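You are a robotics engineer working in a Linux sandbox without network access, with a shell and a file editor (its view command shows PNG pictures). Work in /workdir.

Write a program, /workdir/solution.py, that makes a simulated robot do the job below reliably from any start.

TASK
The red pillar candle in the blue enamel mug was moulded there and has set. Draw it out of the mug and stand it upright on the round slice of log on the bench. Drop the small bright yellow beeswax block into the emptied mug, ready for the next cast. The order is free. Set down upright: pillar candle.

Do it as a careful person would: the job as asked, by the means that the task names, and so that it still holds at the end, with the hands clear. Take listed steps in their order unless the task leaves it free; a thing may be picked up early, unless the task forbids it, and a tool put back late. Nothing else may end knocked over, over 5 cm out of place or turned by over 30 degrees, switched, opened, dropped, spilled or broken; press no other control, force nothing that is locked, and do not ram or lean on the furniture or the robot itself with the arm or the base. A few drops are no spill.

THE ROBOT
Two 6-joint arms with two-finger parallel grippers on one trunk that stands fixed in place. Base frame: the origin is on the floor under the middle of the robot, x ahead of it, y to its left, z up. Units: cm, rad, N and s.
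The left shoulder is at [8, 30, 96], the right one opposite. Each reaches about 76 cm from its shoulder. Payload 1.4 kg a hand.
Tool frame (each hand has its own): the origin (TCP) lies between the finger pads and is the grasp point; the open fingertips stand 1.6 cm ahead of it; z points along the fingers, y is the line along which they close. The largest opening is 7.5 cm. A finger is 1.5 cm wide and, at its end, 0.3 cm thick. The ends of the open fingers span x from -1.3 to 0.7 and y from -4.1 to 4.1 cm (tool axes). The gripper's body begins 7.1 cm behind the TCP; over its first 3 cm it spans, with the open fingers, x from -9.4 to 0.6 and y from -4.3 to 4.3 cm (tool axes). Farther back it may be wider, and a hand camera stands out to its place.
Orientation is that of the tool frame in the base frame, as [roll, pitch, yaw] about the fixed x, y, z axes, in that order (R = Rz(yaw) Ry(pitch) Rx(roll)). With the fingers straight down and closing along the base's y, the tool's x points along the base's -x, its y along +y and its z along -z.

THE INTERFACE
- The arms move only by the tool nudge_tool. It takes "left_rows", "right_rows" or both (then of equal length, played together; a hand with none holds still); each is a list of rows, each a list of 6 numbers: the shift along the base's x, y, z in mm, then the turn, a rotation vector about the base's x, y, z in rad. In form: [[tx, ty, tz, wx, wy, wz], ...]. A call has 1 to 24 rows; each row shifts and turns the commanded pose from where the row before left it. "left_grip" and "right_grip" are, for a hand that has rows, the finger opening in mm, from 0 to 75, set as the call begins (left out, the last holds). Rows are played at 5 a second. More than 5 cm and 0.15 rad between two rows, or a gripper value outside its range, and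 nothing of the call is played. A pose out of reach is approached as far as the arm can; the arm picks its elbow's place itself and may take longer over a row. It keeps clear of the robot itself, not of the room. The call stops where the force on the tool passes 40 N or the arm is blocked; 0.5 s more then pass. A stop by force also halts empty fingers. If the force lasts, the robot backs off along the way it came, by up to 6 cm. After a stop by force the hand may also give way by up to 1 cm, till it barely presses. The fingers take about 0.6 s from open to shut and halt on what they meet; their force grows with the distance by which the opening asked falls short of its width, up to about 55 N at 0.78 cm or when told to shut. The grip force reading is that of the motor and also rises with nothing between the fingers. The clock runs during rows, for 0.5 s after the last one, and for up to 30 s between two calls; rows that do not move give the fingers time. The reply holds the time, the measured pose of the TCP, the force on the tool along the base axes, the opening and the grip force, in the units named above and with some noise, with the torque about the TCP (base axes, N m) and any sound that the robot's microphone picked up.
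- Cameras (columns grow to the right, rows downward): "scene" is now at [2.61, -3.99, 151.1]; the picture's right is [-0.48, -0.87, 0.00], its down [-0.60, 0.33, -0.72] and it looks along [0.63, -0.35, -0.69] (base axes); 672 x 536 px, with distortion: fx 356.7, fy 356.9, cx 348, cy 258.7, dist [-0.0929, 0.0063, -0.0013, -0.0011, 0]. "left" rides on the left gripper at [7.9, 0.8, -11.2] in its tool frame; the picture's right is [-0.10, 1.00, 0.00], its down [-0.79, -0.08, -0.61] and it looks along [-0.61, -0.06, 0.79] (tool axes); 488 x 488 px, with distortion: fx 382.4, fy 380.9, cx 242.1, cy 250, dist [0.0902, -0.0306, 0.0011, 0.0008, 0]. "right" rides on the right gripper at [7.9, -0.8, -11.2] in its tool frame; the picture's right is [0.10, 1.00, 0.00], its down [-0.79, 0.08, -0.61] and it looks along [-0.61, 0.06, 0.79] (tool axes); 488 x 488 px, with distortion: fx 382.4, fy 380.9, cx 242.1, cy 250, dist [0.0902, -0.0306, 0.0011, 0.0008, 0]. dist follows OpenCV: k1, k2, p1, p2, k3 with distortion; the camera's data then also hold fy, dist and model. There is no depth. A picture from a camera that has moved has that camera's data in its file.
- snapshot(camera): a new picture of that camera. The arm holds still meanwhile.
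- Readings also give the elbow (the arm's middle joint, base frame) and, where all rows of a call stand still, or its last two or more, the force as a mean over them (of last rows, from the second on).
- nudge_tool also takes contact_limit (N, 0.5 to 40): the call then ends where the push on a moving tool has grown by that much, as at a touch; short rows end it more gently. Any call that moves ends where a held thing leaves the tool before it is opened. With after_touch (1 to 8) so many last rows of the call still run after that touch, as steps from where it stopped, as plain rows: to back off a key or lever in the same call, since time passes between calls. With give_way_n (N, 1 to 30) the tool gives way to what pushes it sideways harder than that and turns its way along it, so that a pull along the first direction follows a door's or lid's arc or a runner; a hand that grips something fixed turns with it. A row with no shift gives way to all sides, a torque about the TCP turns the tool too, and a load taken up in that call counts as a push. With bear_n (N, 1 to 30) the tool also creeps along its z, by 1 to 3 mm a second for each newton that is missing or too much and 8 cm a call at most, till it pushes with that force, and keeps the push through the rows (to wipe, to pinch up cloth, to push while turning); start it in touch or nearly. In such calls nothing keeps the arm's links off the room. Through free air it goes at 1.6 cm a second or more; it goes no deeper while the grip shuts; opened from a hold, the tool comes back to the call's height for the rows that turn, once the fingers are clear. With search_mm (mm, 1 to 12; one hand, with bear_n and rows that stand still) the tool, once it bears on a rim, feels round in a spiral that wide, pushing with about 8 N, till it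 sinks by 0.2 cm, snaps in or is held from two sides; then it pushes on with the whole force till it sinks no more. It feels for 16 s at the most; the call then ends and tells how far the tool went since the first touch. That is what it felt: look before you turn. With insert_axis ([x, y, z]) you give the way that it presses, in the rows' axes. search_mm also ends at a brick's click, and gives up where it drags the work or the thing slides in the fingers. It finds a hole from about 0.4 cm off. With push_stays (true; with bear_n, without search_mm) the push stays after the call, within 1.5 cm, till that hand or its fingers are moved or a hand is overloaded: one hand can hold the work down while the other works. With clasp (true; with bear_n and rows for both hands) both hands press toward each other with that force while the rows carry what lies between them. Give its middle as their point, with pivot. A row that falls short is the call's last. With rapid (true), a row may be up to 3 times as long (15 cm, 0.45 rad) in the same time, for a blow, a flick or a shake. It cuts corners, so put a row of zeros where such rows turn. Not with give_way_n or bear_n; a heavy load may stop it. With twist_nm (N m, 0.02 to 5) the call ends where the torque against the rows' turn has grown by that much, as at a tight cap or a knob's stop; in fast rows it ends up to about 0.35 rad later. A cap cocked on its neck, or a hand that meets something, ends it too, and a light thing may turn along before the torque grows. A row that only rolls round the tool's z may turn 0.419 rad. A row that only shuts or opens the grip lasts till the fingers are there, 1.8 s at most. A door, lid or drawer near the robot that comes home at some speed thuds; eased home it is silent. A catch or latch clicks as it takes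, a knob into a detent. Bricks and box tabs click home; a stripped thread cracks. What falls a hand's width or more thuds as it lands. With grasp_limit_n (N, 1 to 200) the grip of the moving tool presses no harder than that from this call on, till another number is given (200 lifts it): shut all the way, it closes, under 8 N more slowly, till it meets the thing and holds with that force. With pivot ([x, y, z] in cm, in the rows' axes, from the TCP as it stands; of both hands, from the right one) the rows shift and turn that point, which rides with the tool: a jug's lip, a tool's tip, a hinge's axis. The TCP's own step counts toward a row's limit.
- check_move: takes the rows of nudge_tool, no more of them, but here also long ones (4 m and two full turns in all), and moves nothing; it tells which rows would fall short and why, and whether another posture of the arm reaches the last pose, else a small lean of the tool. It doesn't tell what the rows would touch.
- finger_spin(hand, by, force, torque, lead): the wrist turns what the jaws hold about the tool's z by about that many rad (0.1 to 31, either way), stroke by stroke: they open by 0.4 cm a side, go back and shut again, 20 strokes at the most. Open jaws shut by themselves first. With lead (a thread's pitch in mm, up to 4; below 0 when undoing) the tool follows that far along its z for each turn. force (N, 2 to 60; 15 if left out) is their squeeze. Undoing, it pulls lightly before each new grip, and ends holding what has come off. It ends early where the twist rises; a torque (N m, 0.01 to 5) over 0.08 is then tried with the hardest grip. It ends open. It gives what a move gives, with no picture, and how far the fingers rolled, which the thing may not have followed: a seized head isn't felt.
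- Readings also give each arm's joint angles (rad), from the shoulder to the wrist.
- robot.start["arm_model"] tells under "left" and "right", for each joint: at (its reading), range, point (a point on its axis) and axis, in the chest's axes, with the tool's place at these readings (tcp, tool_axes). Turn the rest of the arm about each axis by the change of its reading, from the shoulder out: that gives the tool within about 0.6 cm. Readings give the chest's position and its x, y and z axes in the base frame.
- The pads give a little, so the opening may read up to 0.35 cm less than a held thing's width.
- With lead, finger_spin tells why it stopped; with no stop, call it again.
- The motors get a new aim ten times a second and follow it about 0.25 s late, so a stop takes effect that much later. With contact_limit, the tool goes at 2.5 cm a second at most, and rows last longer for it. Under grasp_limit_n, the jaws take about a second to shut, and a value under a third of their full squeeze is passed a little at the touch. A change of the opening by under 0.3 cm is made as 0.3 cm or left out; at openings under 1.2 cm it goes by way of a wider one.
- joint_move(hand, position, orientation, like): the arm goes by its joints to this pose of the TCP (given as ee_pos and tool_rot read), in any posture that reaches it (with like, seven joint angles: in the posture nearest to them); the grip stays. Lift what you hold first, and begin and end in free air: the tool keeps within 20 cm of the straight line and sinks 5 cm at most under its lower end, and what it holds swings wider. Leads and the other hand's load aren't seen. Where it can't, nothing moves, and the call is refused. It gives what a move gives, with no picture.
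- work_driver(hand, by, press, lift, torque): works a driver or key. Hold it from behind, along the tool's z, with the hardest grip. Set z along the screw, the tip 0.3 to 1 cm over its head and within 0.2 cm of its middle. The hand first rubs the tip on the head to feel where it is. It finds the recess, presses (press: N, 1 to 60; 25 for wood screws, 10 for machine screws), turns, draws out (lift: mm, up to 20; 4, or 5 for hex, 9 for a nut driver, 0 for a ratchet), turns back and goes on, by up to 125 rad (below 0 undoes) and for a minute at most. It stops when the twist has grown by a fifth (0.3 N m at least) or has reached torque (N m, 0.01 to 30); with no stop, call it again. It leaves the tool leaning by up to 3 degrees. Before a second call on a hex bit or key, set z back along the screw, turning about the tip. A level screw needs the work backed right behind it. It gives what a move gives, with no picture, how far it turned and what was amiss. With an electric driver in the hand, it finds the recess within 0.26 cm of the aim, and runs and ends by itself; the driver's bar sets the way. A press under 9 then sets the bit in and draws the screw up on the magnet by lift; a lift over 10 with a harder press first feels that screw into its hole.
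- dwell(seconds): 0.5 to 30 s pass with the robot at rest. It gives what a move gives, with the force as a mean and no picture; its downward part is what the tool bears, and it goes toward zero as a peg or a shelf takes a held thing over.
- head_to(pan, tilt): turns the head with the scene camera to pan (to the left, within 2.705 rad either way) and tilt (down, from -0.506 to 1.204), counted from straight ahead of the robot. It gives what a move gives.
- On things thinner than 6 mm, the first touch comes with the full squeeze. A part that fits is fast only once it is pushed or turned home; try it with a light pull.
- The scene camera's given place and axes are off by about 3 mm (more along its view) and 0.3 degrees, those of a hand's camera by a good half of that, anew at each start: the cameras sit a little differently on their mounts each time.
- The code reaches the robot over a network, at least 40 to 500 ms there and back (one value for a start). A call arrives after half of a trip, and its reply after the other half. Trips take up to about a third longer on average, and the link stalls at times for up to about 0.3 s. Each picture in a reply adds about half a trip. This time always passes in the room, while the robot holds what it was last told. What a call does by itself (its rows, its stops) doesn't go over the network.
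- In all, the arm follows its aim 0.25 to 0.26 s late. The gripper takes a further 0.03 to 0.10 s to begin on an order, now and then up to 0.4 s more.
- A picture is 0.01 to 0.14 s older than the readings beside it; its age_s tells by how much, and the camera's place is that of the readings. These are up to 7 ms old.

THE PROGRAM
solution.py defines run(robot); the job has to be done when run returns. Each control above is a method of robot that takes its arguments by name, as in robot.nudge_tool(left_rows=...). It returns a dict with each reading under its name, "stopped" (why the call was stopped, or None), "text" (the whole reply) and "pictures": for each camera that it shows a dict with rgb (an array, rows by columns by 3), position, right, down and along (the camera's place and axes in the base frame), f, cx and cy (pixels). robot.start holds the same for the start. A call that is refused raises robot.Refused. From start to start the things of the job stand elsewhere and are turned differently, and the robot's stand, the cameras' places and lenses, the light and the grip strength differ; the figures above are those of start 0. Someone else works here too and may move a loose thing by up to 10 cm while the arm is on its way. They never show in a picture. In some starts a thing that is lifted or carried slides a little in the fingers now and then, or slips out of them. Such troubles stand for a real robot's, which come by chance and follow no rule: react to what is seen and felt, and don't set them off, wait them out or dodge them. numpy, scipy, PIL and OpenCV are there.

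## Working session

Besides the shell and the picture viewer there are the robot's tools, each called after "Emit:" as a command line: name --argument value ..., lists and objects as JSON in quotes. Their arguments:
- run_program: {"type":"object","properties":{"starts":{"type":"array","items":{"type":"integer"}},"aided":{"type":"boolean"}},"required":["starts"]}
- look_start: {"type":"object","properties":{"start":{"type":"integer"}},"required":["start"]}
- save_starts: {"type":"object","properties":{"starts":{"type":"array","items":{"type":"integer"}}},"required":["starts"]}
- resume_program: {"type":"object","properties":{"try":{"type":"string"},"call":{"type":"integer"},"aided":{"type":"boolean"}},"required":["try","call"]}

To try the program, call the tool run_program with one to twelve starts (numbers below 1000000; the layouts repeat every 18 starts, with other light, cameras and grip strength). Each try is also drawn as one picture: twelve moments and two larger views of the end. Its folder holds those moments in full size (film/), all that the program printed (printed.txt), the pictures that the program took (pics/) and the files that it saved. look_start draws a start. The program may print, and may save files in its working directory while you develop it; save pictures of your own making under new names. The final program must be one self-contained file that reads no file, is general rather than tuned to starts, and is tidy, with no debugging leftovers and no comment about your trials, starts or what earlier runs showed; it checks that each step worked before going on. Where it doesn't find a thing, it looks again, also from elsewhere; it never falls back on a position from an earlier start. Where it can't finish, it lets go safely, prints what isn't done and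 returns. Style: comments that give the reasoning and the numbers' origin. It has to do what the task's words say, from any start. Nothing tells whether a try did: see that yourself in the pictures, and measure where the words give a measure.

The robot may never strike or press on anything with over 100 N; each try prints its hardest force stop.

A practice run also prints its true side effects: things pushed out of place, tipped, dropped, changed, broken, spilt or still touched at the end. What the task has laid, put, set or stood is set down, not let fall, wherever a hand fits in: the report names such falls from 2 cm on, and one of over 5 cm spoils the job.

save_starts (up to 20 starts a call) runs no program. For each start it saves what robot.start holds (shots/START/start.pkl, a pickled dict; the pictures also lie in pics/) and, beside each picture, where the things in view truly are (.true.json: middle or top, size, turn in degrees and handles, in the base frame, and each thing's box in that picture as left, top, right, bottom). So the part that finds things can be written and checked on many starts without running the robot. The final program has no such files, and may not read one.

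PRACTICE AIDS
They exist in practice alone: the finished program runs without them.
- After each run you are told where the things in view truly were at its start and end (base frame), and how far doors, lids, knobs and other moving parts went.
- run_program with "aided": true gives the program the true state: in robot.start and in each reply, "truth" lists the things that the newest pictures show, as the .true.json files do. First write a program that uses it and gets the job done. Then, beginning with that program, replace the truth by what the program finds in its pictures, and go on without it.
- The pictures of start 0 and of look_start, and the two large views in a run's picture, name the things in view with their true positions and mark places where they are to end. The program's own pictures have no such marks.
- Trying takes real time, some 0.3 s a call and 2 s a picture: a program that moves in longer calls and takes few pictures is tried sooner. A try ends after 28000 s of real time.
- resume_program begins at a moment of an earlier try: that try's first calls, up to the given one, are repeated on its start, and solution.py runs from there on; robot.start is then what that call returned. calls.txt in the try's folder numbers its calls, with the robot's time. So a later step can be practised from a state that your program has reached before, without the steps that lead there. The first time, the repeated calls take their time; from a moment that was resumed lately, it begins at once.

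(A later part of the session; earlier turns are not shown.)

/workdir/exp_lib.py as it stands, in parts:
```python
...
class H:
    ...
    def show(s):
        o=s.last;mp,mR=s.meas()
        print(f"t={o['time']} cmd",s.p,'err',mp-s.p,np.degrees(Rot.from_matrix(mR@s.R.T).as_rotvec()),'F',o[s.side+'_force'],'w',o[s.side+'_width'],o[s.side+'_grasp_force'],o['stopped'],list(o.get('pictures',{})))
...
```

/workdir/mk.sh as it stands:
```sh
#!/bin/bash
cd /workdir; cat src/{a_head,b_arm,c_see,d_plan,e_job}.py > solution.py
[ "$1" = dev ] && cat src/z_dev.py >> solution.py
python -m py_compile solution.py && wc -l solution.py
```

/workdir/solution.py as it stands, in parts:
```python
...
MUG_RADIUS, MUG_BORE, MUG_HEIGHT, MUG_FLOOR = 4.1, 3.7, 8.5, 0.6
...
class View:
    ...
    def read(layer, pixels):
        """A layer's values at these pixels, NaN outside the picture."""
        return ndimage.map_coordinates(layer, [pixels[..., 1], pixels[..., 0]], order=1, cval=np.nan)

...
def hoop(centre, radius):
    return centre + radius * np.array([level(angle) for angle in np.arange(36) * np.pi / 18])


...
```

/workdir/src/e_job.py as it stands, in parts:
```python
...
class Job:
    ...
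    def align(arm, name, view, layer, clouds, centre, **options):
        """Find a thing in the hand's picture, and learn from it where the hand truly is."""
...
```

```bash
cd /workdir && cat src/c_see.py
```

```text
# ---------------------------------------------------------------------------- seeing

class View:
    """A picture freed of distortion, as layers that run from 0 to 1 on the things' colours.

    Logarithms cancel light and shade. In log r - 2 log g + log b all woods and greys lie close to
    the picture's median, red wax 1.6 above it and yellow wax 0.6 below. In log b - log r wood lies
    at -1, the mug's outside near 0.3 and its inside near 1.
    """

    def __init__(self, picture):
        self.position = np.array(picture["position"], float)
        self.axes = np.column_stack([picture["right"], picture["down"], picture["along"]])
        self.lens = np.array([[picture["f"], 0, picture["cx"]],
                              [0, picture.get("fy", picture["f"]), picture["cy"]], [0, 0, 1]])
        rgb = cv2.GaussianBlur(np.asarray(picture["rgb"], np.float32), (0, 0), 0.7)
        maps = cv2.initUndistortRectifyMap(self.lens, np.array(picture.get("dist", np.zeros(5))),
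                                           None, self.lens, rgb.shape[1::-1], cv2.CV_32FC1)
        rgb = cv2.remap(rgb, *maps, cv2.INTER_LINEAR, borderMode=cv2.BORDER_REPLICATE)
        r, g, b = np.log(rgb + 6).transpose(2, 0, 1)            # the 6 tames noise in the dark
        self.light, self.pale, self.warmth, self.tint = g, b, r - b, r - 2 * g + b
        self.tint -= np.median(self.tint)
        self.red = np.clip((self.tint - 0.3) / 1.3, 0, 1)
        self.yellow = np.clip((-self.tint - 0.05) / 0.6, 0, 1)
        self.blue = np.clip((0.8 - self.warmth) / 1.6, 0, 1)
        # In the hand's own shadow the candle is all but black.
        self.red_or_black = np.maximum(self.red, np.clip(3.7 - g, 0, 1))

    def pixels(self, points):
        seen = (points - self.position) @ self.axes @ self.lens.T
        return seen[..., :2] / np.maximum(seen[..., 2:], 1.0)

    @staticmethod
    def read(layer, pixels):
        """A layer's values at these pixels, NaN outside the picture."""
        return ndimage.map_coordinates(layer, [pixels[..., 1], pixels[..., 0]], order=1, cval=np.nan)

    def level_of(self, layer, points):
        """A layer's usual value where these points appear."""
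        return np.median(np.nan_to_num(self.read(layer, self.pixels(points))))

    def outline(self, cloud):
        """Points along the silhouette of a convex cloud, and its outward normals in the picture."""
        flat = self.pixels(cloud)
        ring = cv2.convexHull(flat.astype(np.float32), returnPoints=False).ravel()
        ring = np.r_[ring, ring[0]]
        run = np.r_[0, np.cumsum(np.linalg.norm(np.diff(flat[ring], axis=0), axis=1))]
        marks = np.linspace(0, run[-1], int(np.clip(run[-1] / 6, 80, 240)), endpoint=False)
        points = np.column_stack([np.interp(marks, run, cloud[ring, i]) for i in range(3)])
        along = self.pixels(np.roll(points, -1, axis=0)) - self.pixels(np.roll(points, 1, axis=0))
        return points, along[:, ::-1] * [1, -1] / np.linalg.norm(along, axis=1, keepdims=True)

    def edges(self, layer, pixels, normals, reach):
        """How far along each normal the layer drops most, and by how much."""
        offsets = np.arange(-reach - 1.5, reach + 1.6, 0.5)
        profile = self.read(layer, pixels[:, None] + offsets[:, None] * normals[:, None])
        drop, offsets = np.nan_to_num(profile[:, :-6] - profile[:, 6:]), offsets[3:-3]
        best = np.argmax(drop * (1 - 0.3 * (offsets / reach) ** 2), axis=1)
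        height = drop[np.arange(len(best)), best]
        peak = np.maximum(drop - 0.6 * height[:, None], 0) * (np.abs(offsets - offsets[best, None]) < 3)
        return peak @ offsets / (peak.sum(axis=1) + 1e-9), height


def hoop(centre, radius):
    return centre + radius * np.array([level(angle) for angle in np.arange(36) * np.pi / 18])


def candle_cloud(foot, low=0.0, taper=0.0):
    """The candle from low upward; its top edge is rounded by 0.25 cm."""
    return np.vstack([hoop(foot + low * UP, CANDLE_RADIUS - taper),
                      hoop(foot + (CANDLE_HEIGHT - 0.25) * UP, CANDLE_RADIUS),
                      hoop(foot + CANDLE_HEIGHT * UP, CANDLE_RADIUS - 0.25)])


def mug_clouds(foot):
    """The mug's body as it shows from above, and its mouth, a deeper blue than the steel rim."""
    rim = foot + MUG_HEIGHT * UP
    return [np.vstack([hoop(foot, MUG_RADIUS - 0.8), hoop(rim, MUG_RADIUS)]), hoop(rim, MUG_BORE)]


@dataclass
class Block:
    centre: np.ndarray
    frame: np.ndarray

    @property
    def height(self):
        return np.abs(self.frame[2]) @ BLOCK

    def corners(self, rounding=0.0):
        signs = np.array(list(itertools.product((-0.5, 0.5), repeat=3)))
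        sizes = BLOCK - 2 * rounding * (1 - np.eye(3)) if rounding else [BLOCK]
        return np.vstack([signs * size for size in sizes]) @ self.frame.T + self.centre


@dataclass
class Match:
    """How a shape had to be moved, a turn about pivot and a shift, to lie on its picture."""
    pivot: np.ndarray
    ways: np.ndarray              # motions (shift, turn) that may explain it, each of its usual size
    amounts: np.ndarray           # how much of each it took
    support: float = 0.0          # the share of the shape's outline that lies on an edge

    def __post_init__(self):
        self.shift, swing = np.split(self.amounts @ self.ways, 2)
        self.turn = turn(swing)

    def move(self, points):
        return (points - self.pivot) @ self.turn.T + self.pivot + self.shift

    def undo(self, points):
        return (points - self.pivot - self.shift) @ self.turn + self.pivot


def doubt(*sizes):
    """Shifts along and turns about x, y and z of these sizes, as the ways of a match."""
    return np.diag(sizes)[np.nonzero(sizes)]


def match(view, layer, clouds, pivot, ways, search, above=-np.inf, fringe=0.0):
    """Lay the outlines of convex clouds onto the edges where a layer drops.

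    search is the first doubt in pixels, fringe how far blur draws the edge inward. Outline below
    the height above, or where the layer is NaN, is hidden and left out.
    """
    def contour(state):
        points, normals = map(np.vstack, zip(*(view.outline(state.move(cloud)) for cloud in clouds)))
        pixels = view.pixels(points) - fringe * normals
        points = state.undo(points)
        used = (points[:, 2] > above) & np.isfinite(view.read(layer, pixels))
        return points[used], pixels[used], normals[used]

    state = Match(pivot, ways, np.zeros(len(ways)))
    for reach in (None, 2 + search / 8, 2 + search / 16, 3, 2):
        points, pixels, normals = contour(state)
        if len(points) < 12:
            return state
        if reach is None:             # first slide the whole outline over the picture
            steps = np.linspace(-search, search, 31)
            slides = np.array(list(itertools.product(steps, steps)))[:, None]
            soft = cv2.GaussianBlur(np.nan_to_num(layer), (0, 0), 0.5 + search / 30)
            band = (1 + search / 12) * normals
            drop = view.read(soft, pixels + slides - band) - view.read(soft, pixels + slides + band)
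            slide = slides[np.argmax(np.nan_to_num(np.minimum(drop, 0.5)).sum(axis=1)), 0]
            offsets, weights = normals @ slide, np.ones(len(points))
        else:
            offsets, drop = view.edges(layer, pixels, normals, reach)
            weights = np.clip(drop / 0.1 - 0.5, 0, 1)

        def misfit(amounts):
            gone = view.pixels(Match(pivot, ways, amounts).move(points)) - pixels
            gap = np.sum(gone * normals, axis=1) - fringe - offsets
            # Neighbouring points err alike, so each counts as if it were 2 pixels in doubt.
            return np.r_[weights * (np.arcsinh(gap) if reach else gap) / 2, amounts]

        state = Match(pivot, ways, least_squares(misfit, state.amounts, method="lm", xtol=1e-3,
                                                 ftol=1e-3).x)
    points, pixels, normals = contour(state)
    offsets, drop = view.edges(layer, pixels, normals, 4)
    agree = (np.abs(offsets) < 1.2 + search / 40) & (drop > 0.1)
    return replace(state, support=agree.sum() / max(len(agree), 35))


# The part of the bench that the arms can serve.
CELL = 0.5
AREA_X, AREA_Y = np.arange(36, 86, CELL), np.arange(-62, 56, CELL)


def from_above(view, layer, z):
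    """A layer as a map of that area, true for what lies at height z."""
    cells = np.stack(np.meshgrid(AREA_X, AREA_Y, z, indexing="ij"), axis=-1)[:, :, 0]
    return view.read(layer, view.pixels(cells))


def on_bench(view, layer):
    """A layer's usual value on the bench top, which fills most of the area's far part."""
    return np.nanmedian(from_above(view, layer, BENCH)[AREA_X > 56])


def peaks(chart, z, least, count):
    """The places of the highest local peaks of such a map."""
    chart = np.nan_to_num(chart)
    cells = np.argwhere((chart == ndimage.maximum_filter(chart, 13)) & (chart > least))
    cells = sorted(cells, key=lambda cell: -chart[tuple(cell)])[:count]
    return [np.array([AREA_X[i], AREA_Y[j], z]) for i, j in cells]


def blobs(view, layer, z, size, least, count=4):
    """Places on the bench over which a layer is high, at height z and over this size."""
    chart = np.nan_to_num(from_above(view, layer, z))
    return peaks(ndimage.gaussian_filter(chart, size), BENCH, least, count)


ON_BENCH = doubt(5, 5, 0, 0, 0, 0)    # the doubt about a round thing that stands at a known height


def best_of(found, least):
    """From pairs of support and thing, the thing with the best support if that is enough."""
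    support, thing = max(found, key=lambda pair: pair[0], default=(0, None))
    return thing if support > least else None


def find_empty_mug(view):
    """The foot of the mug, if no candle stands in it."""
    whole = ndimage.grey_closing(view.blue, 17)     # covers a block in it, some 15 pixels across
    found = []
    for seed in blobs(view, whole, RIM - 0.5, 4, 0.45):
        fit = match(view, view.blue, mug_clouds(seed), seed, ON_BENCH, 12)
        if view.level_of(whole, hoop(fit.move(seed) + MUG_HEIGHT * UP, 2.5)) > 0.55:
            found.append((fit.support, fit.move(seed)))
    return best_of(found, 0.5)


def find_candle(view, height, in_mug=False):
    """The foot of the candle, if it stands upright at this height."""
    low = RIM - height if in_mug else 0.0
    found = []
    for seed in blobs(view, view.red, BENCH + 10, 3, 0.5):
        seed = at_height(seed, height)
        # Against the pale wood, blur eats 0.45 cm off the dark foot.
        fit = match(view, view.red, [candle_cloud(seed, low, 0 if in_mug else 0.45)], seed, ON_BENCH,
                    15, above=RIM + 0.3 if in_mug else -np.inf)
        foot = fit.move(seed)
        below = view.level_of(view.blue, hoop(at_height(foot, BENCH + 1.5), 2))
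        if view.level_of(view.red, hoop(foot + 11 * UP, 2)) > 0.6 and (below > 0.35) == in_mug:
            found.append((fit.support, foot))
    return best_of(found, 0.6)


def find_log(view, last=None):
    """The middle of the log's top: a wooden disc that is paler than its bark and the bench.

    If it has been seen before, it can't have been moved much over 10 cm from that last place.
    """
    wooden = (np.abs(view.tint) < 0.35) & (view.warmth > on_bench(view, view.warmth) - 0.7)
    paleness = np.clip(view.pale - on_bench(view, view.pale), -0.6, 1)
    chart, wood = (np.nan_to_num(from_above(view, layer, LOG_TOP)) for layer in (paleness, 1.0 * wooden))
    disc = np.zeros_like(chart)
    for way in hoop(np.zeros(3), 1 / CELL):
        def at(radius, source=chart):
            return ndimage.shift(source, -radius * way[:2], order=1, mode="nearest")
        face = at(LOG_FACE - 0.7)
        paler = np.minimum(face - at(LOG_RADIUS + 0.3), face - at(LOG_RADIUS + 2))
        disc += np.clip(np.minimum(paler, face + 0.3), -0.05, 0.25) * at(LOG_FACE - 0.7, wood) / 36
    seeds = peaks(disc, LOG_TOP, 0.06, 6)
    if last is not None:
        seeds = [last] + [seed for seed in seeds if apart(seed, last) < 13]
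    face = np.where(view.tint < 0.35, view.pale, np.nan)        # the candle may hide a part
    fits = [match(view, face, [hoop(seed, LOG_FACE)], seed, ON_BENCH, 2) for seed in seeds]
    return best_of([(fit.support, fit.move(fit.pivot)) for fit in fits], 0.8)


def find_block(view):
    """The block where it lies on the bench, on any of its faces."""
    bench_light = on_bench(view, view.light)
    found = []
    for seed in blobs(view, view.yellow, BENCH + 1.5, 2.5, 0.35, count=10):
        # Brass and the cupboard's varnish have the same hue, but are darker than the bench.
        if view.level_of(view.light, hoop(seed + 2.5 * UP, 0.8)) < bench_light - 0.15:
            continue
        for tip, rarity in (([0, 0, 0], 0), ([np.pi / 2, 0, 0], 0.03), ([0, np.pi / 2, 0], 0.05)):
            for yaw in np.arange(4) * np.pi / 4:
                block = Block(seed, turn(yaw * UP) @ turn(tip))
                block.centre = seed + block.height / 2 * UP
                fit = match(view, view.yellow, [block.corners(0.25)], block.centre,
                            doubt(5, 5, 0, 0, 0, 1), 6)
                found.append((fit.support - rarity,
                              Block(fit.move(block.centre), fit.turn @ block.frame)))
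    return best_of(found, 0.6)


def wax_in_mug(view, mug):
    """Whether yellow shows in the mug's mouth; of a standing block that is only a corner."""
    mouth = np.vstack([hoop(at_height(mug, RIM), radius) for radius in (1, 2, 2.6, 3.2)])
    return bool(np.sum(view.read(view.yellow, view.pixels(mouth)) > 0.6) > 1)


class Scene:
    """Where the things are; each is None if the picture doesn't show it."""

    def __init__(self, view, last_log=None):
        self.view = view
        self.log, self.mug = find_log(view, last_log), find_empty_mug(view)
        if self.log is None and last_log is not None:
            if view.level_of(view.red, hoop(last_log, 2)) > 0.5:        # the candle hides it
                self.log = last_log
        self.emptied = self.mug is not None
        self.filled = self.emptied and wax_in_mug(view, self.mug)
        self.block = None if self.filled else find_block(view)

        self.candle = None if self.emptied else find_candle(view, BENCH + MUG_FLOOR, in_mug=True)
        if self.candle is not None:
            self.mug = at_height(self.candle, BENCH)
        else:
            self.candle = find_candle(view, LOG_TOP)
            if self.off_centre() > LOG_RADIUS:
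                self.candle = find_candle(view, BENCH)
        self.edge, self.room = self.map_bench()

    def off_centre(self):
        """How far the candle stands from the middle of the log."""
        return np.inf if self.candle is None or self.log is None else apart(self.candle, self.log)

    def missing(self):
        things = {"candle": self.candle, "mug": self.mug, "log slice": self.log,
                  "wax block": self.filled or self.block}
        return [name for name, thing in things.items() if thing is None]

    def posts(self, skip=()):
        """The things as upright cylinders (x, y, radius, top)."""
        posts = []
        if self.log is not None:
            posts.append(("log", self.log, LOG_RADIUS, LOG_TOP))
        if self.mug is not None:
            posts += [("mug", self.mug, MUG_RADIUS, RIM - 2.5), ("rim", self.mug, MUG_RADIUS, RIM)]
        if self.candle is not None:             # with 1 cm of wick
            posts.append(("candle", self.candle, CANDLE_RADIUS, self.candle[2] + CANDLE_HEIGHT + 1))
        if self.block is not None:
            posts += [("block", self.block.centre + end * self.block.frame[:, 0], 2.3,
                       BENCH + self.block.height) for end in (-1.5, 1.5)]
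        return [(*place[:2], radius, top) for name, place, radius, top in posts if name not in skip]

    def map_bench(self):
        """The bench's front edge, and a map of the distance to anything but wood and the things."""
        view = self.view
        odd = np.zeros(view.light.shape, np.float32)
        for layer, tolerance in ((view.tint, 0.2), (view.warmth, 0.3), (view.light, 0.6)):
            odd[np.abs(layer - on_bench(view, layer)) > tolerance] = 1
        for x, y, radius, top in self.posts():
            cloud = np.vstack([hoop(np.array([x, y, z]), radius + 0.8) for z in (BENCH, top)])
            cv2.fillConvexPoly(odd, cv2.convexHull(view.pixels(cloud).astype(np.int32)), 0)
        chart = np.nan_to_num(from_above(view, odd, BENCH), nan=1) > 0.5
        # The cupboard fills the map's near rows; the 3 cm after them are the top's own front face.
        edge = np.max(AREA_X[(chart.mean(axis=1) > 0.6) & (AREA_X < 62)], initial=AREA_X[0]) + 3
        chart[AREA_X < edge] = False
        chart = ndimage.binary_opening(chart, iterations=2)     # seams and small knots don't count
        return edge, CELL * ndimage.distance_transform_edt(~chart)

    def room_at(self, points):
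        cells = (points[:, :2] - [AREA_X[0], AREA_Y[0]]) / CELL
        return ndimage.map_coordinates(self.room, cells.T, order=1, mode="nearest")

    def free_spots(self, radius, skip=()):
        """Places with bare bench for this radius round them."""
        xs, ys = np.arange(self.edge + radius, 76, 1.5), AREA_Y[::3]
        spots = np.array(list(itertools.product(xs, ys, [BENCH])))
        posts = self.posts(skip)
        return [spot for spot in spots[self.room_at(spots) > radius]
                if all(apart(spot, post) > post[2] + radius for post in posts)]
```

```bash
cd /workdir && cat src/d_plan.py src/e_job.py
```

```text
# ---------------------------------------------------------------------------- planning

GRIP_DEPTH = 0.8      # the candle's axis lies this far behind the TCP, well onto the pads
CARRY_LOW = 97.0      # the carried candle's foot: 2 cm over the block, 3.6 cm over the log
CARRY_HIGH = RIM + 3.5
TRAVEL_FLOOR = 101.0  # a travelling hand stays above the mug, the jar and the tools on the bench
DETOUR = 14.0         # the cost of setting a thing down on the way, beside the costs of tight grips


def placed_balls(place, frame, width):
    balls = hand_balls(width)
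    return balls[:, :3] @ frame.T + place, balls[:, 3]


def clearance(place, frame, width, posts):
    """Least gap from the hand to upright cylinders (x, y, radius, top)."""
    centres, radii = placed_balls(place, frame, width)
    gap = np.inf
    for x, y, radius, top in posts:
        beside = np.maximum(np.hypot(centres[:, 0] - x, centres[:, 1] - y) - radius, 0)
        gap = min(gap, np.min(np.hypot(beside, np.maximum(centres[:, 2] - top, 0)) - radii))
    return gap


def headroom(place, frame, width=OPEN, tips=True):
    """Height of the hand's lowest point, with or without the fingers' front halves."""
    balls = hand_balls(width)
    balls = balls if tips else balls[balls[:, 2] < -3]
    return np.min(balls[:, :3] @ frame[2] + place[2] - balls[:, 3])


def crowding(poses, scene, skip, width=OPEN):
    """A cost for hand poses close to the bench or to things; infinite where they would touch."""
    cost = 0.0
    for place, frame in poses:
        gap = min(clearance(place, frame, width, scene.posts(skip)),
                  headroom(place, frame, width, tips=False) - BENCH - 0.5)
        if gap < 0.4:
            return np.inf
        # Unknown things lie flat here, so they matter only to parts that are near the bench.
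        centres, radii = placed_balls(place, frame, width)
        risky = (centres[:, 2] - radii < BENCH + 2) & (scene.room_at(centres) < radii + 0.3)
        cost = max(cost, 2 * max(0, 2.5 - gap) ** 2 + 6 * risky.any())
    return cost


def backed_off(pose, distance):
    """A candle grip drawn back and a little up, which keeps the camera off the bench."""
    place, frame = pose
    back = -at_height(frame[:, 2], 0) / np.hypot(*frame[:2, 2])
    return place + distance * (back + 0.25 * UP), frame


def carry_height(spot, mug):
    """Where the candle's foot passes over a spot: high only where it has to clear the mug."""
    beyond = apart(spot, mug) - (MUG_RADIUS + CANDLE_RADIUS + 1.5)
    return at_height(spot, np.clip(CARRY_HIGH - 2 * beyond, CARRY_LOW, CARRY_HIGH))


@dataclass
class Carry:
    """One arm's way with the candle."""
    arm: Arm
    pitch: float
    below: float          # how far under its top the candle is held
    tilt: float           # how far it leans toward the robot when high, which gains reach
    spot: np.ndarray      # where it stands, or would be stood if it were set down now
    target: np.ndarray
    swerves: tuple = (0.0, 0.0)       # the hand's heading, from the arm's line, at both ends
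    cost: float = 0.0

    @property
    def hand(self):
        """The TCP from the candle's foot, x along the hand's heading and z along the candle."""
        return np.array([GRIP_DEPTH, 0, CANDLE_HEIGHT - self.below])

    def grip(self, foot, share=0.0):
        """The hand's pose on the candle, at this share of the way."""
        heading = self.arm.heading_to(foot) + np.interp(share, (0, 1), self.swerves)
        tilt = np.interp(foot[2], (LOG_TOP + 1.2, CARRY_HIGH), (0, self.tilt))
        candle = turn(heading * UP) @ turn([0, -tilt, 0])
        return foot + candle @ self.hand, candle @ tool(0, self.pitch)

    def held(self, points):
        """Where points of the held candle are now."""
        place, frame = self.arm.pose()
        return place + (points - self.hand) @ tool(0, self.pitch) @ frame.T

    def path(self, scene, lean=0.01):
        """Postures from over the spot to over the target; None if reach or room is lacking."""
        way = self.target - self.spot
        poses = [self.grip(carry_height(self.spot + share * way, scene.mug), share)
                 for share in np.r_[0, eased(np.linalg.norm(way) / 1.4)]]
        if min(clearance(*pose, OPEN, scene.posts(("candle",))) for pose in poses) < 1:
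            return None
        return self.arm.follow(poses, None, lean)


def plan_carry(arms, scene, start, target):
    """The best way for one arm to take the candle from start to target, or None.

    The candle stands upright at both ends, so one pitch has to serve. A flat hand reaches farthest,
    but its camera hangs just over the bench; 20 degrees is comfortable, 6 the least that clears.
    """
    best = None
    for arm, pitch, below, tilt in itertools.product(arms, (20, 16, 12, 9, 6), (3.6, 2.6),
                                                     (0, 0.1, 0.2)):
        plan = Carry(arm, np.radians(pitch), below, tilt, start, target,
                     cost=(20 - pitch) ** 2 / 25 + 2 * (3.6 - below) + 60 * tilt ** 2)
        swerves = []
        for foot in (start, target):
            # The extra 0.8 cm is room for the hand camera's corrections.
            far = foot + 0.8 * level(arm.heading_to(foot))
            heights = np.linspace(carry_height(foot, scene.mug)[2], foot[2], 4)
            options = [(np.inf, 0.0)]
            for swerve in (0, 0.2, -0.2, 0.4, -0.4):
                trial, cost = replace(plan, swerves=(swerve, swerve)), 12 * swerve ** 2
                if plan.cost + cost >= (best.cost if best else np.inf) or cost >= min(options)[0]:
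                    break
                if not arm.follow([trial.grip(at_height(far, z)) for z in heights], None, 0.01):
                    break
                way_in = [backed_off(trial.grip(foot), distance) for distance in (0, 4, 8)]
                options.append((cost + crowding(way_in, scene, ("candle", "rim")), swerve))
            plan.cost += min(options)[0]
            swerves.append(min(options)[1])
        plan.swerves = tuple(swerves)
        if plan.cost < (best.cost if best else np.inf) and plan.path(scene):
            best = plan
    return best


def candle_spots(scene):
    return scene.free_spots(CANDLE_RADIUS + 2.5, skip=("candle",))


def plan_candle(arms, scene):
    """Straight onto the log if one arm does that with ease, else by way of a free spot.

    The mug and the log can each lie at the limit of a different arm. Then one arm stands the
    candle on the bench between the shoulders, and the other takes it on in the next round.
    """
    best = plan_carry(arms, scene, scene.candle, scene.log)
    if best and best.cost < DETOUR:
        return best
    spots = [spot for spot in candle_spots(scene) if apart(spot, scene.candle) > 5]
    spots.sort(key=lambda spot: max(apart(spot, arm.base) for arm in arms))
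    for spot in spots[:12:3]:
        first = plan_carry(arms, scene, scene.candle, spot)
        second = first and plan_carry(arms, scene, spot, scene.log)
        if second and (best is None or first.cost + second.cost + DETOUR < best.cost):
            best = replace(first, cost=first.cost + second.cost + DETOUR)
    return best


@dataclass
class Pick:
    cost: float
    arm: Arm
    size: float           # the block's size between the jaws
    opening: float
    place: np.ndarray
    frame: np.ndarray
    drop_pitch: float = 0.0
    lay: tuple = None     # the hand's pose that lays the block down anew, if it has to be turned


def block_grip(block, frame, opening, along):
    """Where the TCP goes on the block: along is 1 toward its far end, -1 toward its near end."""
    ahead = level(np.arctan2(-frame[0, 1], frame[1, 1]))
    length = np.abs(ahead @ block.frame) @ BLOCK
    place = block.centre + along * max(0, length / 2 - 1.8) * ahead + (block.height / 2 - 1.2) * UP
    return place + max(0, BENCH + 0.55 - headroom(place, frame, opening)) * UP


def block_picks(arms, scene, block, along):
    """All the grips that reach the block."""
    for arm, axis, sign in itertools.product(arms, range(3), (1, -1)):
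        across = sign * block.frame[:, axis]
        heading = np.arctan2(-across[0], across[1])
        aside = wrap(heading - arm.heading_to(block.centre))
        if abs(across[2]) > 0.5 or abs(aside) > 1.65 or apart(block.centre, arm.base) > 70:
            continue
        # Leaning the jaws by 11 degrees gains 4 cm of reach across the arm's line, or 1 cm of room
        # beside the mug; a smaller opening gains room too.
        for lean, pitch in itertools.product((0, 0.2, -0.2), np.radians(range(38, 80, 4))):
            frame = turn(lean * level(heading)) @ tool(heading, pitch)
            options = []
            for spare, extra in ((2.6, 0.0), (1.6, 2.0)):
                opening = min(OPEN, BLOCK[axis] + spare)
                place = block_grip(block, frame, opening, along)
                way_in = [(place - d * frame[:, 2], frame) for d in (0, 3, 7)]
                cost = (crowding(way_in, scene, ("block",), opening) + extra + 25 * abs(lean)
                        + abs(aside) + 2 * (along < 0))
                options.append(Pick(cost, arm, BLOCK[axis], opening, place, frame))
            pick = min(options, key=lambda option: option.cost)
            if pick.cost < np.inf and arm.solve(
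                    pick.place + 0.5 * level(arm.heading_to(pick.place)), frame) is not None:
                yield pick


def offer(corners, frame):
    """Where the TCP goes to let the block go, from the middle of the mug's mouth.

    corners are the held block's, in the tool frame. The hand goes as low as leaves the part that is
    inside no longer than 4.6 cm, of the 6.4 cm that the bore offers a thing of this width, with the
    fingers 0.7 cm over the rim and the camera 1.2 cm over the bench. That part is centred.
    """
    corners = corners @ frame.T
    shares = np.linspace(0, 1, 21)[:, None]
    points = np.vstack([a + shares * (b - a) for a, b in itertools.combinations(corners, 2)])
    heading = np.arctan2(frame[1, 2], frame[0, 2])
    ways = np.array([level(heading), level(heading + np.pi / 2)])
    lowest = max(1.8, 1.2 - MUG_HEIGHT - headroom(np.zeros(3), frame))
    for height in lowest + np.arange(0, 4, 0.2):
        inside = points[points[:, 2] < max(0.3 - height, points[:, 2].min() + 2)] @ ways.T
        if np.ptp(inside[:, 0]) < 4.6 or height > -points[:, 2].min() - 1.7:
            break
    return height * UP - (inside.max(axis=0) + inside.min(axis=0)) / 2 @ ways


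def plan_drop(arms, scene, block):
    """The grip that brings the block most nearly end first over the mug, or None.

    Lying flat, the block's diagonal is 7.0 cm and the mug's bore about 7.4 cm, so it could jam.
    Taken steeply by its far end and offered with a flat hand, it hangs below the fingers at the
    difference of the two pitches.
    """
    options = []
    for pick, pitch in itertools.product(block_picks(arms, scene, block, along=1), (1, 5, 9, 13, 18)):
        frame = tool(pick.arm.heading_to(scene.mug), np.radians(pitch))
        slope = np.degrees(np.arcsin(min(1, abs(frame[2] @ pick.frame.T @ block.frame[:, 0]))))
        if slope > 36:
            cost = pick.cost + max(0, 65 - slope) ** 2 / 50 + max(0, 13 - pitch) ** 2 / 30
            options.append(replace(pick, cost=cost, drop_pitch=np.radians(pitch)))
    for pick in sorted(options, key=lambda option: option.cost):
        heading = pick.arm.heading_to(scene.mug)
        frame = tool(heading, pick.drop_pitch)
        place = at_height(scene.mug, RIM) + offer((block.corners() - pick.place) @ pick.frame, frame)
        if (clearance(place, frame, pick.opening, scene.posts(("block", "rim", "mug"))) > 0.5
                and pick.arm.solve(at_height(place, RIM + 6) + 0.5 * level(heading), frame) is not None):
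            return pick
    return None


def plan_block(arms, scene):
    """Straight into the mug if the block lies well, else first turned or drawn nearer."""
    block = scene.block
    best = plan_drop(arms, scene, block)
    if best and best.cost < DETOUR + 6:
        return best
    picks = [pick for along in (0, -1) for pick in block_picks(arms, scene, block, along)]
    picks = sorted(picks, key=lambda pick: pick.cost)[:20]
    spots = scene.free_spots(4.5, skip=("block",))
    spots = [spot for spot in spots if 3 < apart(spot, block.centre) < 14]
    spots.sort(key=lambda spot: min(apart(spot, arm.base) for arm in arms)
               + 0.3 * apart(spot, block.centre))
    for spot, angle in itertools.product([block.centre] + spots[:2], (0, 0.5, -0.5, 0.9, -0.9)):
        swing = turn(angle * UP)
        laid = Block(at_height(spot, block.centre[2]), swing @ block.frame)
        then = plan_drop(arms, scene, laid)
        for pick in picks if then else ():
            place, frame = laid.centre + swing @ (pick.place - block.centre), swing @ pick.frame
            cost = (then.cost + pick.cost + DETOUR
                    + crowding([(place, frame)], scene, ("block",), pick.opening))
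            if (cost < (best.cost if best else np.inf)
                    and pick.arm.solve(place + 1.5 * UP, frame) is not None):
                best = replace(pick, cost=cost, lay=(place, frame))
    return best


# ---------------------------------------------------------------------------- the job

# Pan and tilt: the first takes in all that the arms can reach, the others serve for a second look.
HEAD_POSES = ((-0.1, 0.75), (0.2, 0.85), (-0.45, 0.85), (-0.1, 1.0))
ROUNDS = 14           # twice what the longest way needs, with both detours and a slip on each


class Job:
    def __init__(self, robot):
        self.robot = robot
        self.arms = [Arm(robot, "left"), Arm(robot, "right")]
        self.scene = None
        self.head = None
        self.last_log = None
        self.log_missed = False
        self.dropped = False          # the block has been let go in the mug's mouth

    # Looking

    def head_view(self, pose):
        if pose != self.head:
            self.robot.head_to(pan=pose[0], tilt=pose[1])
            self.head = pose
        return View(self.robot.snapshot(camera="scene")["pictures"]["scene"])

    def survey(self):
        """Clear the view and find the things, turning the head while one is missing."""
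        for arm in self.arms:
            self.park(arm)
        scenes = []
        for pose in HEAD_POSES:
            scenes.append(Scene(self.head_view(pose), self.last_log))
            if not scenes[-1].missing():
                break
        self.scene = min(scenes, key=lambda scene: len(scene.missing()))
        self.last_log = self.scene.log

    @staticmethod
    def align(arm, name, view, layer, clouds, centre, **options):
        """Find a thing in the hand's picture, and learn from it where the hand truly is."""
        # The hand is off by a turn at the wrist of some 2 degrees and a shift of some 0.8 cm;
        # that puts a thing up to 70 pixels from where it is expected, seldom more.
        place, frame = arm.pose()
        at_wrist = 0.035 * np.c_[np.cross(np.eye(3), centre - place - frame @ WRIST), np.eye(3)]
        ways = np.vstack([at_wrist, doubt(0.8, 0.8, 0.8, 0, 0, 0)])
        for search in (70, 30, 120):
            fit = match(view, layer, clouds, centre, ways, search, **options)
            if fit.support > 0.65 and np.hypot(*fit.shift[:2]) < 3 and abs(fit.shift[2]) < 5:
                return arm.correct(fit)
        raise Setback("the %s is not where the head camera saw it" % name)

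    # Getting about

    @staticmethod
    def tucked(arm, heading, height=109.0):
        """A folded posture that can swing about in front of the bench."""
        return arm.solve(at_height(arm.base + 32 * level(heading), height), tool(heading, 0.7),
                         lean=0.5)

    def travel(self, arm, goal, width=OPEN):
        """Go to a posture by the joints: directly if that is clear, else folded up in between."""
        ends = [arm.forward(arm.posture), arm.forward(goal)]
        posts = self.scene.posts(("block",) if width < 4 else ()) if self.scene else []
        floor = min([TRAVEL_FLOOR] + [headroom(*end, width) for end in ends]) - 0.5
        gap = min([3.0] + [clearance(*end, width, posts) for end in ends]) - 0.3
        first, last = (arm.heading_to(place) for place, _ in ends)
        for stops in ([], [self.tucked(arm, last)], [self.tucked(arm, first)],
                      [self.tucked(arm, first), self.tucked(arm, last)],
                      [self.tucked(arm, first, 120), self.tucked(arm, last, 120)]):
            stops = [arm.posture, *stops, goal]
            path = [step for pair in zip(stops, stops[1:]) for step in arm.arc(*pair)]
            if all(headroom(*pose, width) > floor and clearance(*pose, width, posts) > gap
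                   for pose in map(arm.forward, path)):
                break
        arm.play(path)

    @staticmethod
    def way_up(arm, posture, width=OPEN):
        """Postures that raise the hand to travelling height, drawn in as far as reach needs."""
        place, frame = arm.forward(posture)
        rise = max(0, TRAVEL_FLOOR - headroom(place, frame, width))
        for inward in np.arange(0, 20, 2):
            way = rise * UP - inward * level(arm.heading_to(place))
            path = arm.follow([(place + share * way, frame)
                               for share in eased(np.linalg.norm(way) / 2)], posture, 0.5)
            if path:
                return [posture] + path
        raise Setback("the %s arm finds no way up" % arm.side)

    def approach(self, arm, place, frame, width=OPEN):
        """Travel to over a pose and come down onto it."""
        posture = arm.solve(place, frame, lean=0.3)
        if posture is None:
            raise Setback("a pose is out of the %s arm's reach" % arm.side)
        path = self.way_up(arm, posture, width)[::-1]
        self.travel(arm, path[0], width)
        arm.play(path)
        arm.settle(0.5)

    def withdraw(self, arm, way, width=OPEN):
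        """Draw the hand back by this shift, then rise to travelling height."""
        arm.glide(arm.forward(arm.posture)[0] + way, lean=0.5)
        arm.play(self.way_up(arm, arm.posture, width))

    def park(self, arm):
        """Swing the arm outward, where it hides nothing from the head camera."""
        goal = self.tucked(arm, 0.6 * np.sign(arm.base[1]))
        if np.abs(goal - arm.posture).max() > 0.01:
            self.travel(arm, goal)

    # The candle

    def move_candle(self):
        plan = plan_candle(self.arms, self.scene)
        if plan is None:
            raise Setback("no arm can carry the candle to the log")
        arm = plan.arm
        self.approach(arm, *backed_off(plan.grip(plan.spot), 11))
        try:
            self.take_candle(plan)
            self.lift_candle(plan)
            self.carry_candle(plan)
        finally:
            self.stand_candle(plan)
            place, frame = arm.forward(arm.posture)
            self.withdraw(arm, backed_off((place, frame), 9)[0] - place)

    def take_candle(self, plan):
        """Close in by steps, with a look before each: the jaws have 0.55 cm to spare a side."""
        arm, foot = plan.arm, plan.spot
        low = 4.0 if self.scene.emptied else RIM - foot[2]
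        for distance in (6.5, 3.2, 0):
            view = arm.look()
            self.align(arm, "candle", view, view.red, [candle_cloud(foot, low)], foot + 11 * UP,
                       above=foot[2] + low + 1.5, fringe=1.5)
            arm.glide(*backed_off(plan.grip(foot), distance), step=1)
            arm.settle()
        if not plan.path(self.scene, lean=0.06):
            raise Setback("the arm's true reach falls short of the plan")
        arm.grip(0)
        if not arm.holds(2 * CANDLE_RADIUS):
            raise Setback("the fingers missed the candle")

    @staticmethod
    def check_hold(plan):
        """Measure how far under its top the candle is held now, and return how far it has slid.

        Three lines run up its near side; the longest counts, since a highlight can cut one short.
        """
        arm = plan.arm
        if not arm.holds(2 * CANDLE_RADIUS):
            raise Setback("the candle slipped out")
        view = arm.look()
        heights, tops = np.arange(-1.5, plan.below, 0.1), []
        for aside in (-0.5, 0, 0.5):
            line = (plan.hand[2] + heights[:, None]) * UP - CANDLE_RADIUS * level(aside)
            wax = view.read(view.red_or_black, view.pixels(plan.held(line))) > 0.35
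            tops.append(np.max(heights[wax & (np.cumsum(~wax) < 4)], initial=-np.inf))
        # Less than 0.5 cm is within the measure's error; no wax at all would be a failed measure.
        slid = plan.below - max(tops) if 0.5 < plan.below - max(tops) < np.inf else 0.0
        plan.below -= slid
        return slid

    def lift_candle(self, plan):
        """Draw the candle straight up, trying the hold while it can still go back where it stood."""
        arm, foot = plan.arm, plan.spot
        arm.play([arm.posture] * 5, load=CANDLE_WEIGHT)
        for z in np.arange(foot[2] + 3, min(carry_height(foot, self.scene.mug)[2], RIM - 1), 3):
            arm.glide(*plan.grip(at_height(foot, z)), step=0.8, lean=0.15)
            if self.check_hold(plan) and plan.below < 2:
                raise Setback("the candle slid in the fingers")

    def carry_candle(self, plan):
        """Take the lifted candle over its target, or over a free spot if that goes wrong."""
        try:
            if not self.swing_candle(plan):
                raise Setback("the candle's target is out of reach")
            if plan.spot[2] == LOG_TOP:
                self.check_log(plan.spot)
        except Setback:
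            if plan.arm.holds(2 * CANDLE_RADIUS):
                plan.spot = here = at_height(plan.held(np.zeros(3)), plan.spot[2])
                for plan.target in sorted(candle_spots(self.scene), key=lambda s: apart(s, here))[:60]:
                    if self.swing_candle(plan):
                        break
            raise
        self.check_hold(plan)

    def check_log(self, spot):
        """Make sure that the log still lies under the candle, which would tip on its edge."""
        log = find_log(self.head_view(HEAD_POSES[0]), spot)
        if log is None and not self.log_missed:     # a second time it is the arm that hides it
            self.log_missed = True
            raise Setback("the log is not where it was")
        if log is not None and apart(log, spot) > 2:
            self.scene.log = self.last_log = log
            raise Setback("the log has been moved")

    def swing_candle(self, plan):
        """Rise to carrying height and go over to the target, if there is a way."""
        arm = plan.arm
        path = plan.path(self.scene, lean=0.15)
        if path:
            arm.play(arm.line(*arm.forward(path[0]), step=1, lean=0.15) + path)
            plan.spot, plan.swerves = plan.target, (plan.swerves[1],) * 2
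        return bool(path)

    @staticmethod
    def stand_candle(plan):
        """Lower the candle, hand its weight over and let go, whatever has gone wrong before.

        The arm gives 1.2 cm for each newton, so taking the weight out of the command is worth
        5 cm more of lowering: the foot comes to rest even where its height is judged wrongly.
        """
        arm = plan.arm
        place, frame = plan.grip(plan.spot)
        for _ in range(3):
            with suppress(Setback):
                if arm.load and arm.holds(2 * CANDLE_RADIUS):
                    arm.glide(place + 1.2 * UP, frame, step=0.7, lean=0.25)
                    arm.settle(0.3)
                    arm.glide(place - 0.4 * UP, frame, step=0.4, lean=0.25)
                break
        with suppress(Setback):
            if arm.load:
                arm.play([arm.posture] * 8, load=0.0)
            arm.relax()
        arm.grip(OPEN)

    # The block

    def move_block(self):
        plan = plan_block(self.arms, self.scene)
        if plan is None:
            raise Setback("no arm can take the block")
        arm, back = plan.arm, -plan.frame[:, 2]
        arm.grip(plan.opening)
        self.approach(arm, plan.place + 7.5 * back, plan.frame)
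        try:
            corners = self.take_block(plan)
            if plan.lay:
                self.lay_block(arm, *plan.lay)
            else:
                self.drop_block(plan, corners)
        finally:
            arm.grip(plan.opening)
            arm.load = 0.0
            self.withdraw(arm, 2 * UP - 4 * arm.forward(arm.posture)[1][:, 2])
            arm.grip(OPEN)

    def take_block(self, plan):
        """Close in with two looks, grip and lift; return the block's corners in the tool frame."""
        arm, block = plan.arm, self.scene.block
        for distance in (4, 0):
            view = arm.look()
            self.align(arm, "block", view, view.yellow, [block.corners(0.25)], block.centre,
                       fringe=0.6)
            arm.glide(plan.place - distance * plan.frame[:, 2], plan.frame, step=1, lean=0.3)
            arm.settle()
        place, frame = arm.pose()
        arm.grip(0)
        if not arm.holds(plan.size):
            raise Setback("the fingers missed the block")
        arm.glide(plan.place + 2 * UP, step=0.8, lean=0.3, load=BLOCK_WEIGHT)
        return (block.corners(0.25) - place) @ frame

    @staticmethod
    def lay_block(arm, place, frame):
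        arm.glide(place + 1.5 * UP, frame, lean=0.3)
        arm.settle(0.3)
        arm.glide(place - 0.2 * UP, frame, step=0.5, lean=0.3, load=0.0)
        arm.relax()

    def sight_mug(self, plan, corners):
        """Look into the mug past the held block, and return the block's corners as they lie now.

        With the hand 7 cm to one side, the mug's mouth shows whole beside the block.
        """
        arm, mug = plan.arm, at_height(self.scene.mug, RIM)
        poses = []
        for side in (1, -1):
            heading = arm.heading_to(mug + 7 * side * level(arm.heading_to(mug) + np.pi / 2))
            place = at_height(arm.base + (apart(mug, arm.base) - 8) * level(heading), RIM + 6.5)
            poses.append((place, tool(heading, 0.55)))
        poses.sort(key=lambda pose: -clearance(*pose, plan.size, self.scene.posts(("block",))))
        self.approach(arm, *poses[0], plan.size)
        if not arm.holds(plan.size):
            raise Setback("the block slipped out")

        # Between the pads the block can have slid, and turned about their line.
        view, (place, frame) = arm.look(), arm.pose()
        ways = doubt(0.7, 0.15, 0.7, 0.03, 0.2, 0.03) @ np.kron(np.eye(2), frame.T)
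        held = place + corners @ frame.T
        fit = match(view, view.yellow, [held], place, ways, 30, fringe=0.6)

        in_sight = np.where(ndimage.maximum_filter(view.yellow, 7) > 0.6, np.nan, view.blue)
        self.align(arm, "mug", view, in_sight, [hoop(mug, MUG_BORE)], mug)
        return (fit.move(held) - place) @ frame if fit.support > 0.5 else corners

    def drop_block(self, plan, corners):
        """Dip the block's end into the mug and leave it to the caller to open the jaws."""
        arm = plan.arm
        try:
            self.withdraw(arm, -4 * plan.frame[:, 2], plan.size)
            corners = self.sight_mug(plan, corners)
            frame = tool(arm.heading_to(self.scene.mug), plan.drop_pitch)
            release = at_height(self.scene.mug, RIM) + offer(corners, frame)
            over = at_height(release, max(release[2], RIM + 1.8 - (corners @ frame[2]).min()))
            arm.glide(over, frame, step=1.2, lean=0.3)
            arm.settle()
            arm.glide(release, frame, step=0.6, lean=0.2)
            arm.settle(0.3, 1)
        except Setback:
            if arm.holds(plan.size):
                self.withdraw(arm, 2 * UP, plan.size)
                self.approach(arm, plan.place + 2 * UP, plan.frame, plan.size)
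                self.lay_block(arm, plan.place, plan.frame)
            raise
        self.dropped = arm.holds(plan.size)

    # The rounds

    def next_step(self):
        """What the scene calls for: the candle, then the block, then a better centred candle."""
        scene = self.scene
        can_carry = all(thing is not None for thing in (scene.candle, scene.mug, scene.log))
        if can_carry and scene.off_centre() > LOG_RADIUS - 1.5:
            return self.move_candle
        if scene.emptied and scene.block is not None:
            return self.move_block
        if can_carry and scene.off_centre() > LOG_FACE - CANDLE_RADIUS:     # its foot overhangs
            return self.move_candle
        return None

    def undone(self):
        scene, tasks = self.scene, []
        if scene.off_centre() > LOG_RADIUS - 1.5:
            tasks.append("the candle does not stand on the log")
        # Lying flat on the mug's floor the block can't be seen from the head.
        if not (scene.filled or self.dropped and scene.emptied and scene.block is None):
            tasks.append("the block is not in the mug")
        return tasks

    def work(self):
        self.survey()
        for _ in range(ROUNDS):
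            step = self.next_step()
            if step is None:
                return
            try:
                step()
            except Setback as setback:
                print("Looking again:", setback)
            self.survey()


def run(robot):
    job = Job(robot)
    try:
        job.work()
    except (Setback, robot.Refused) as trouble:
        print("Not finished, the arms can't go on:", trouble)
        return
    tasks = job.undone()
    if tasks:
        unseen = job.scene.missing()
        print("Not done:", " and ".join(tasks), "(not found: %s)" % ", ".join(unseen) if unseen else "")
    else:
        print("Done: the candle stands on the log and the block is in the mug.")
```

```bash
cd /workdir && cp -r src src_v3 && python - <<'EOF'
import re
p='src/e_job.py'
s=open(p).read()
s=s.replace('''    def align(arm, name, view, layer, clouds, centre, **options):
        """Find a thing in the hand's picture, and learn from it where the hand truly is."""
''','''    def align(arm, name, view, layer, clouds, centre, least=0.75, **options):
        """Find a thing in the hand's picture, and learn from it where the hand truly is.

        least is the share of its outline that has to show.
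        """
''')
s=s.replace("if fit.support > 0.65 and np.hypot","if fit.support > least and np.hypot")
s=s.replace('''self.align(arm, "mug", view, in_sight, [hoop(mug, MUG_BORE)], mug)''','''self.align(arm, "mug", view, in_sight, [hoop(mug, MUG_BORE)], mug, least=0.65)''')
s=s.replace("ROUNDS = 14           # twice what the longest way needs, with both detours and a slip on each","ROUNDS = 14           # the longest way, with both detours, takes four; the rest are for setbacks")
open(p,'w').write(s)
EOF
./mk.sh && awk 'length>105{print FILENAME": "FNR": "length}' solution.py; python -m pyflakes solution.py 2>/dev/null; grep -n "truth\|open(\|pickle\|trial\|start " solution.py
```

```text
1307 solution.py
185:        return [start + share * (end - start) for share in eased(count)]
765:    """The best way for one arm to take the candle from start to target, or None.
782:                trial, cost = replace(plan, swerves=(swerve, swerve)), 12 * swerve ** 2
785:                if not arm.follow([trial.grip(at_height(far, z)) for z in heights], None, 0.01):
787:                way_in = [backed_off(trial.grip(foot), distance) for distance in (0, 4, 8)]
```

Emit:
run_program --starts '[108]' --aided false

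```text
start 108: the program ran to its end; ended at 96 s after 62 calls; force stops 0; side effects: none; picture: runs/021_start108/film.png
truly, at the start (base frame, cm): pillar candle middle [58.0, -23.1, 99.6], turned -90.0 degrees; plain log slice middle [59.9, -5.5, 92.7], turned 13.0 degrees; beeswax block middle [55.1, -35.5, 93.5], turned -56.0 degrees; enamel mug middle [59.9, -23.1, 96.3], turned 0.0 degrees; wicked candle jar middle [55.0, 12.9, 95.5], turned -90.0 degrees; birdhouse front middle [55.0, 58.0, 92.9], turned 2.0 degrees; old horseshoe middle [54.7, -58.0, 92.5], turned -90.0 degrees
truly, at the end (base frame, cm): pillar candle middle [60.0, -5.1, 100.4], turned -73.0 degrees; plain log slice middle [59.9, -5.5, 92.7], turned 13.0 degrees; beeswax block middle [58.1, -23.1, 95.9], turned 6.0 degrees; birdhouse front middle [55.0, 58.0, 92.9], turned 2.0 degrees; old horseshoe middle [54.7, -58.0, 92.5], turned -90.0 degrees; enamel mug middle [59.8, -23.1, 96.3], turned 0.0 degrees; birch block middle [55.0, 78.0, 94.5], turned -86.0 degrees; wicked candle jar middle [55.0, 12.9, 95.5], turned -90.0 degrees; wire wheel switch middle [67.0, -70.0, 95.0], turned to -0.0 degrees (shut 0.0, open 50.0)
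truly, parts that move: wire wheel switch turns from 0 (shut) to 50 (open) degrees: -0 at the start, -0 to -0 on the way, -0 at the end; tumbler lid turns from 0 (shut) to 100 (open) degrees: -0 at the start, -0 to -0 on the way, -0 at the end; branding iron switch turns from 0 (shut) to 50 (open) degrees: -0 at the start, -0 to -0 on the way, -0 at the end; tumbler switch turns from 0 (shut) to 50 (open) degrees: 0 at the start, 0 to 0 on the way, 0 at the end; craft drawer slides from 0 (shut) to 420 (open) mm: 0 at the start, 0 to 0 on the way, 0 at the end; wax melter dial turns from 0 (shut) to 90 (open) degrees: 0 at the start, 0 to 0 on the way, 0 at the end; wax spigot turns from 0 (shut) to 80 (open) degrees: 0 at the start, 0 to 0 on the way, 0 at the end
Done: the candle stands on the log and the block is in the mug.
```

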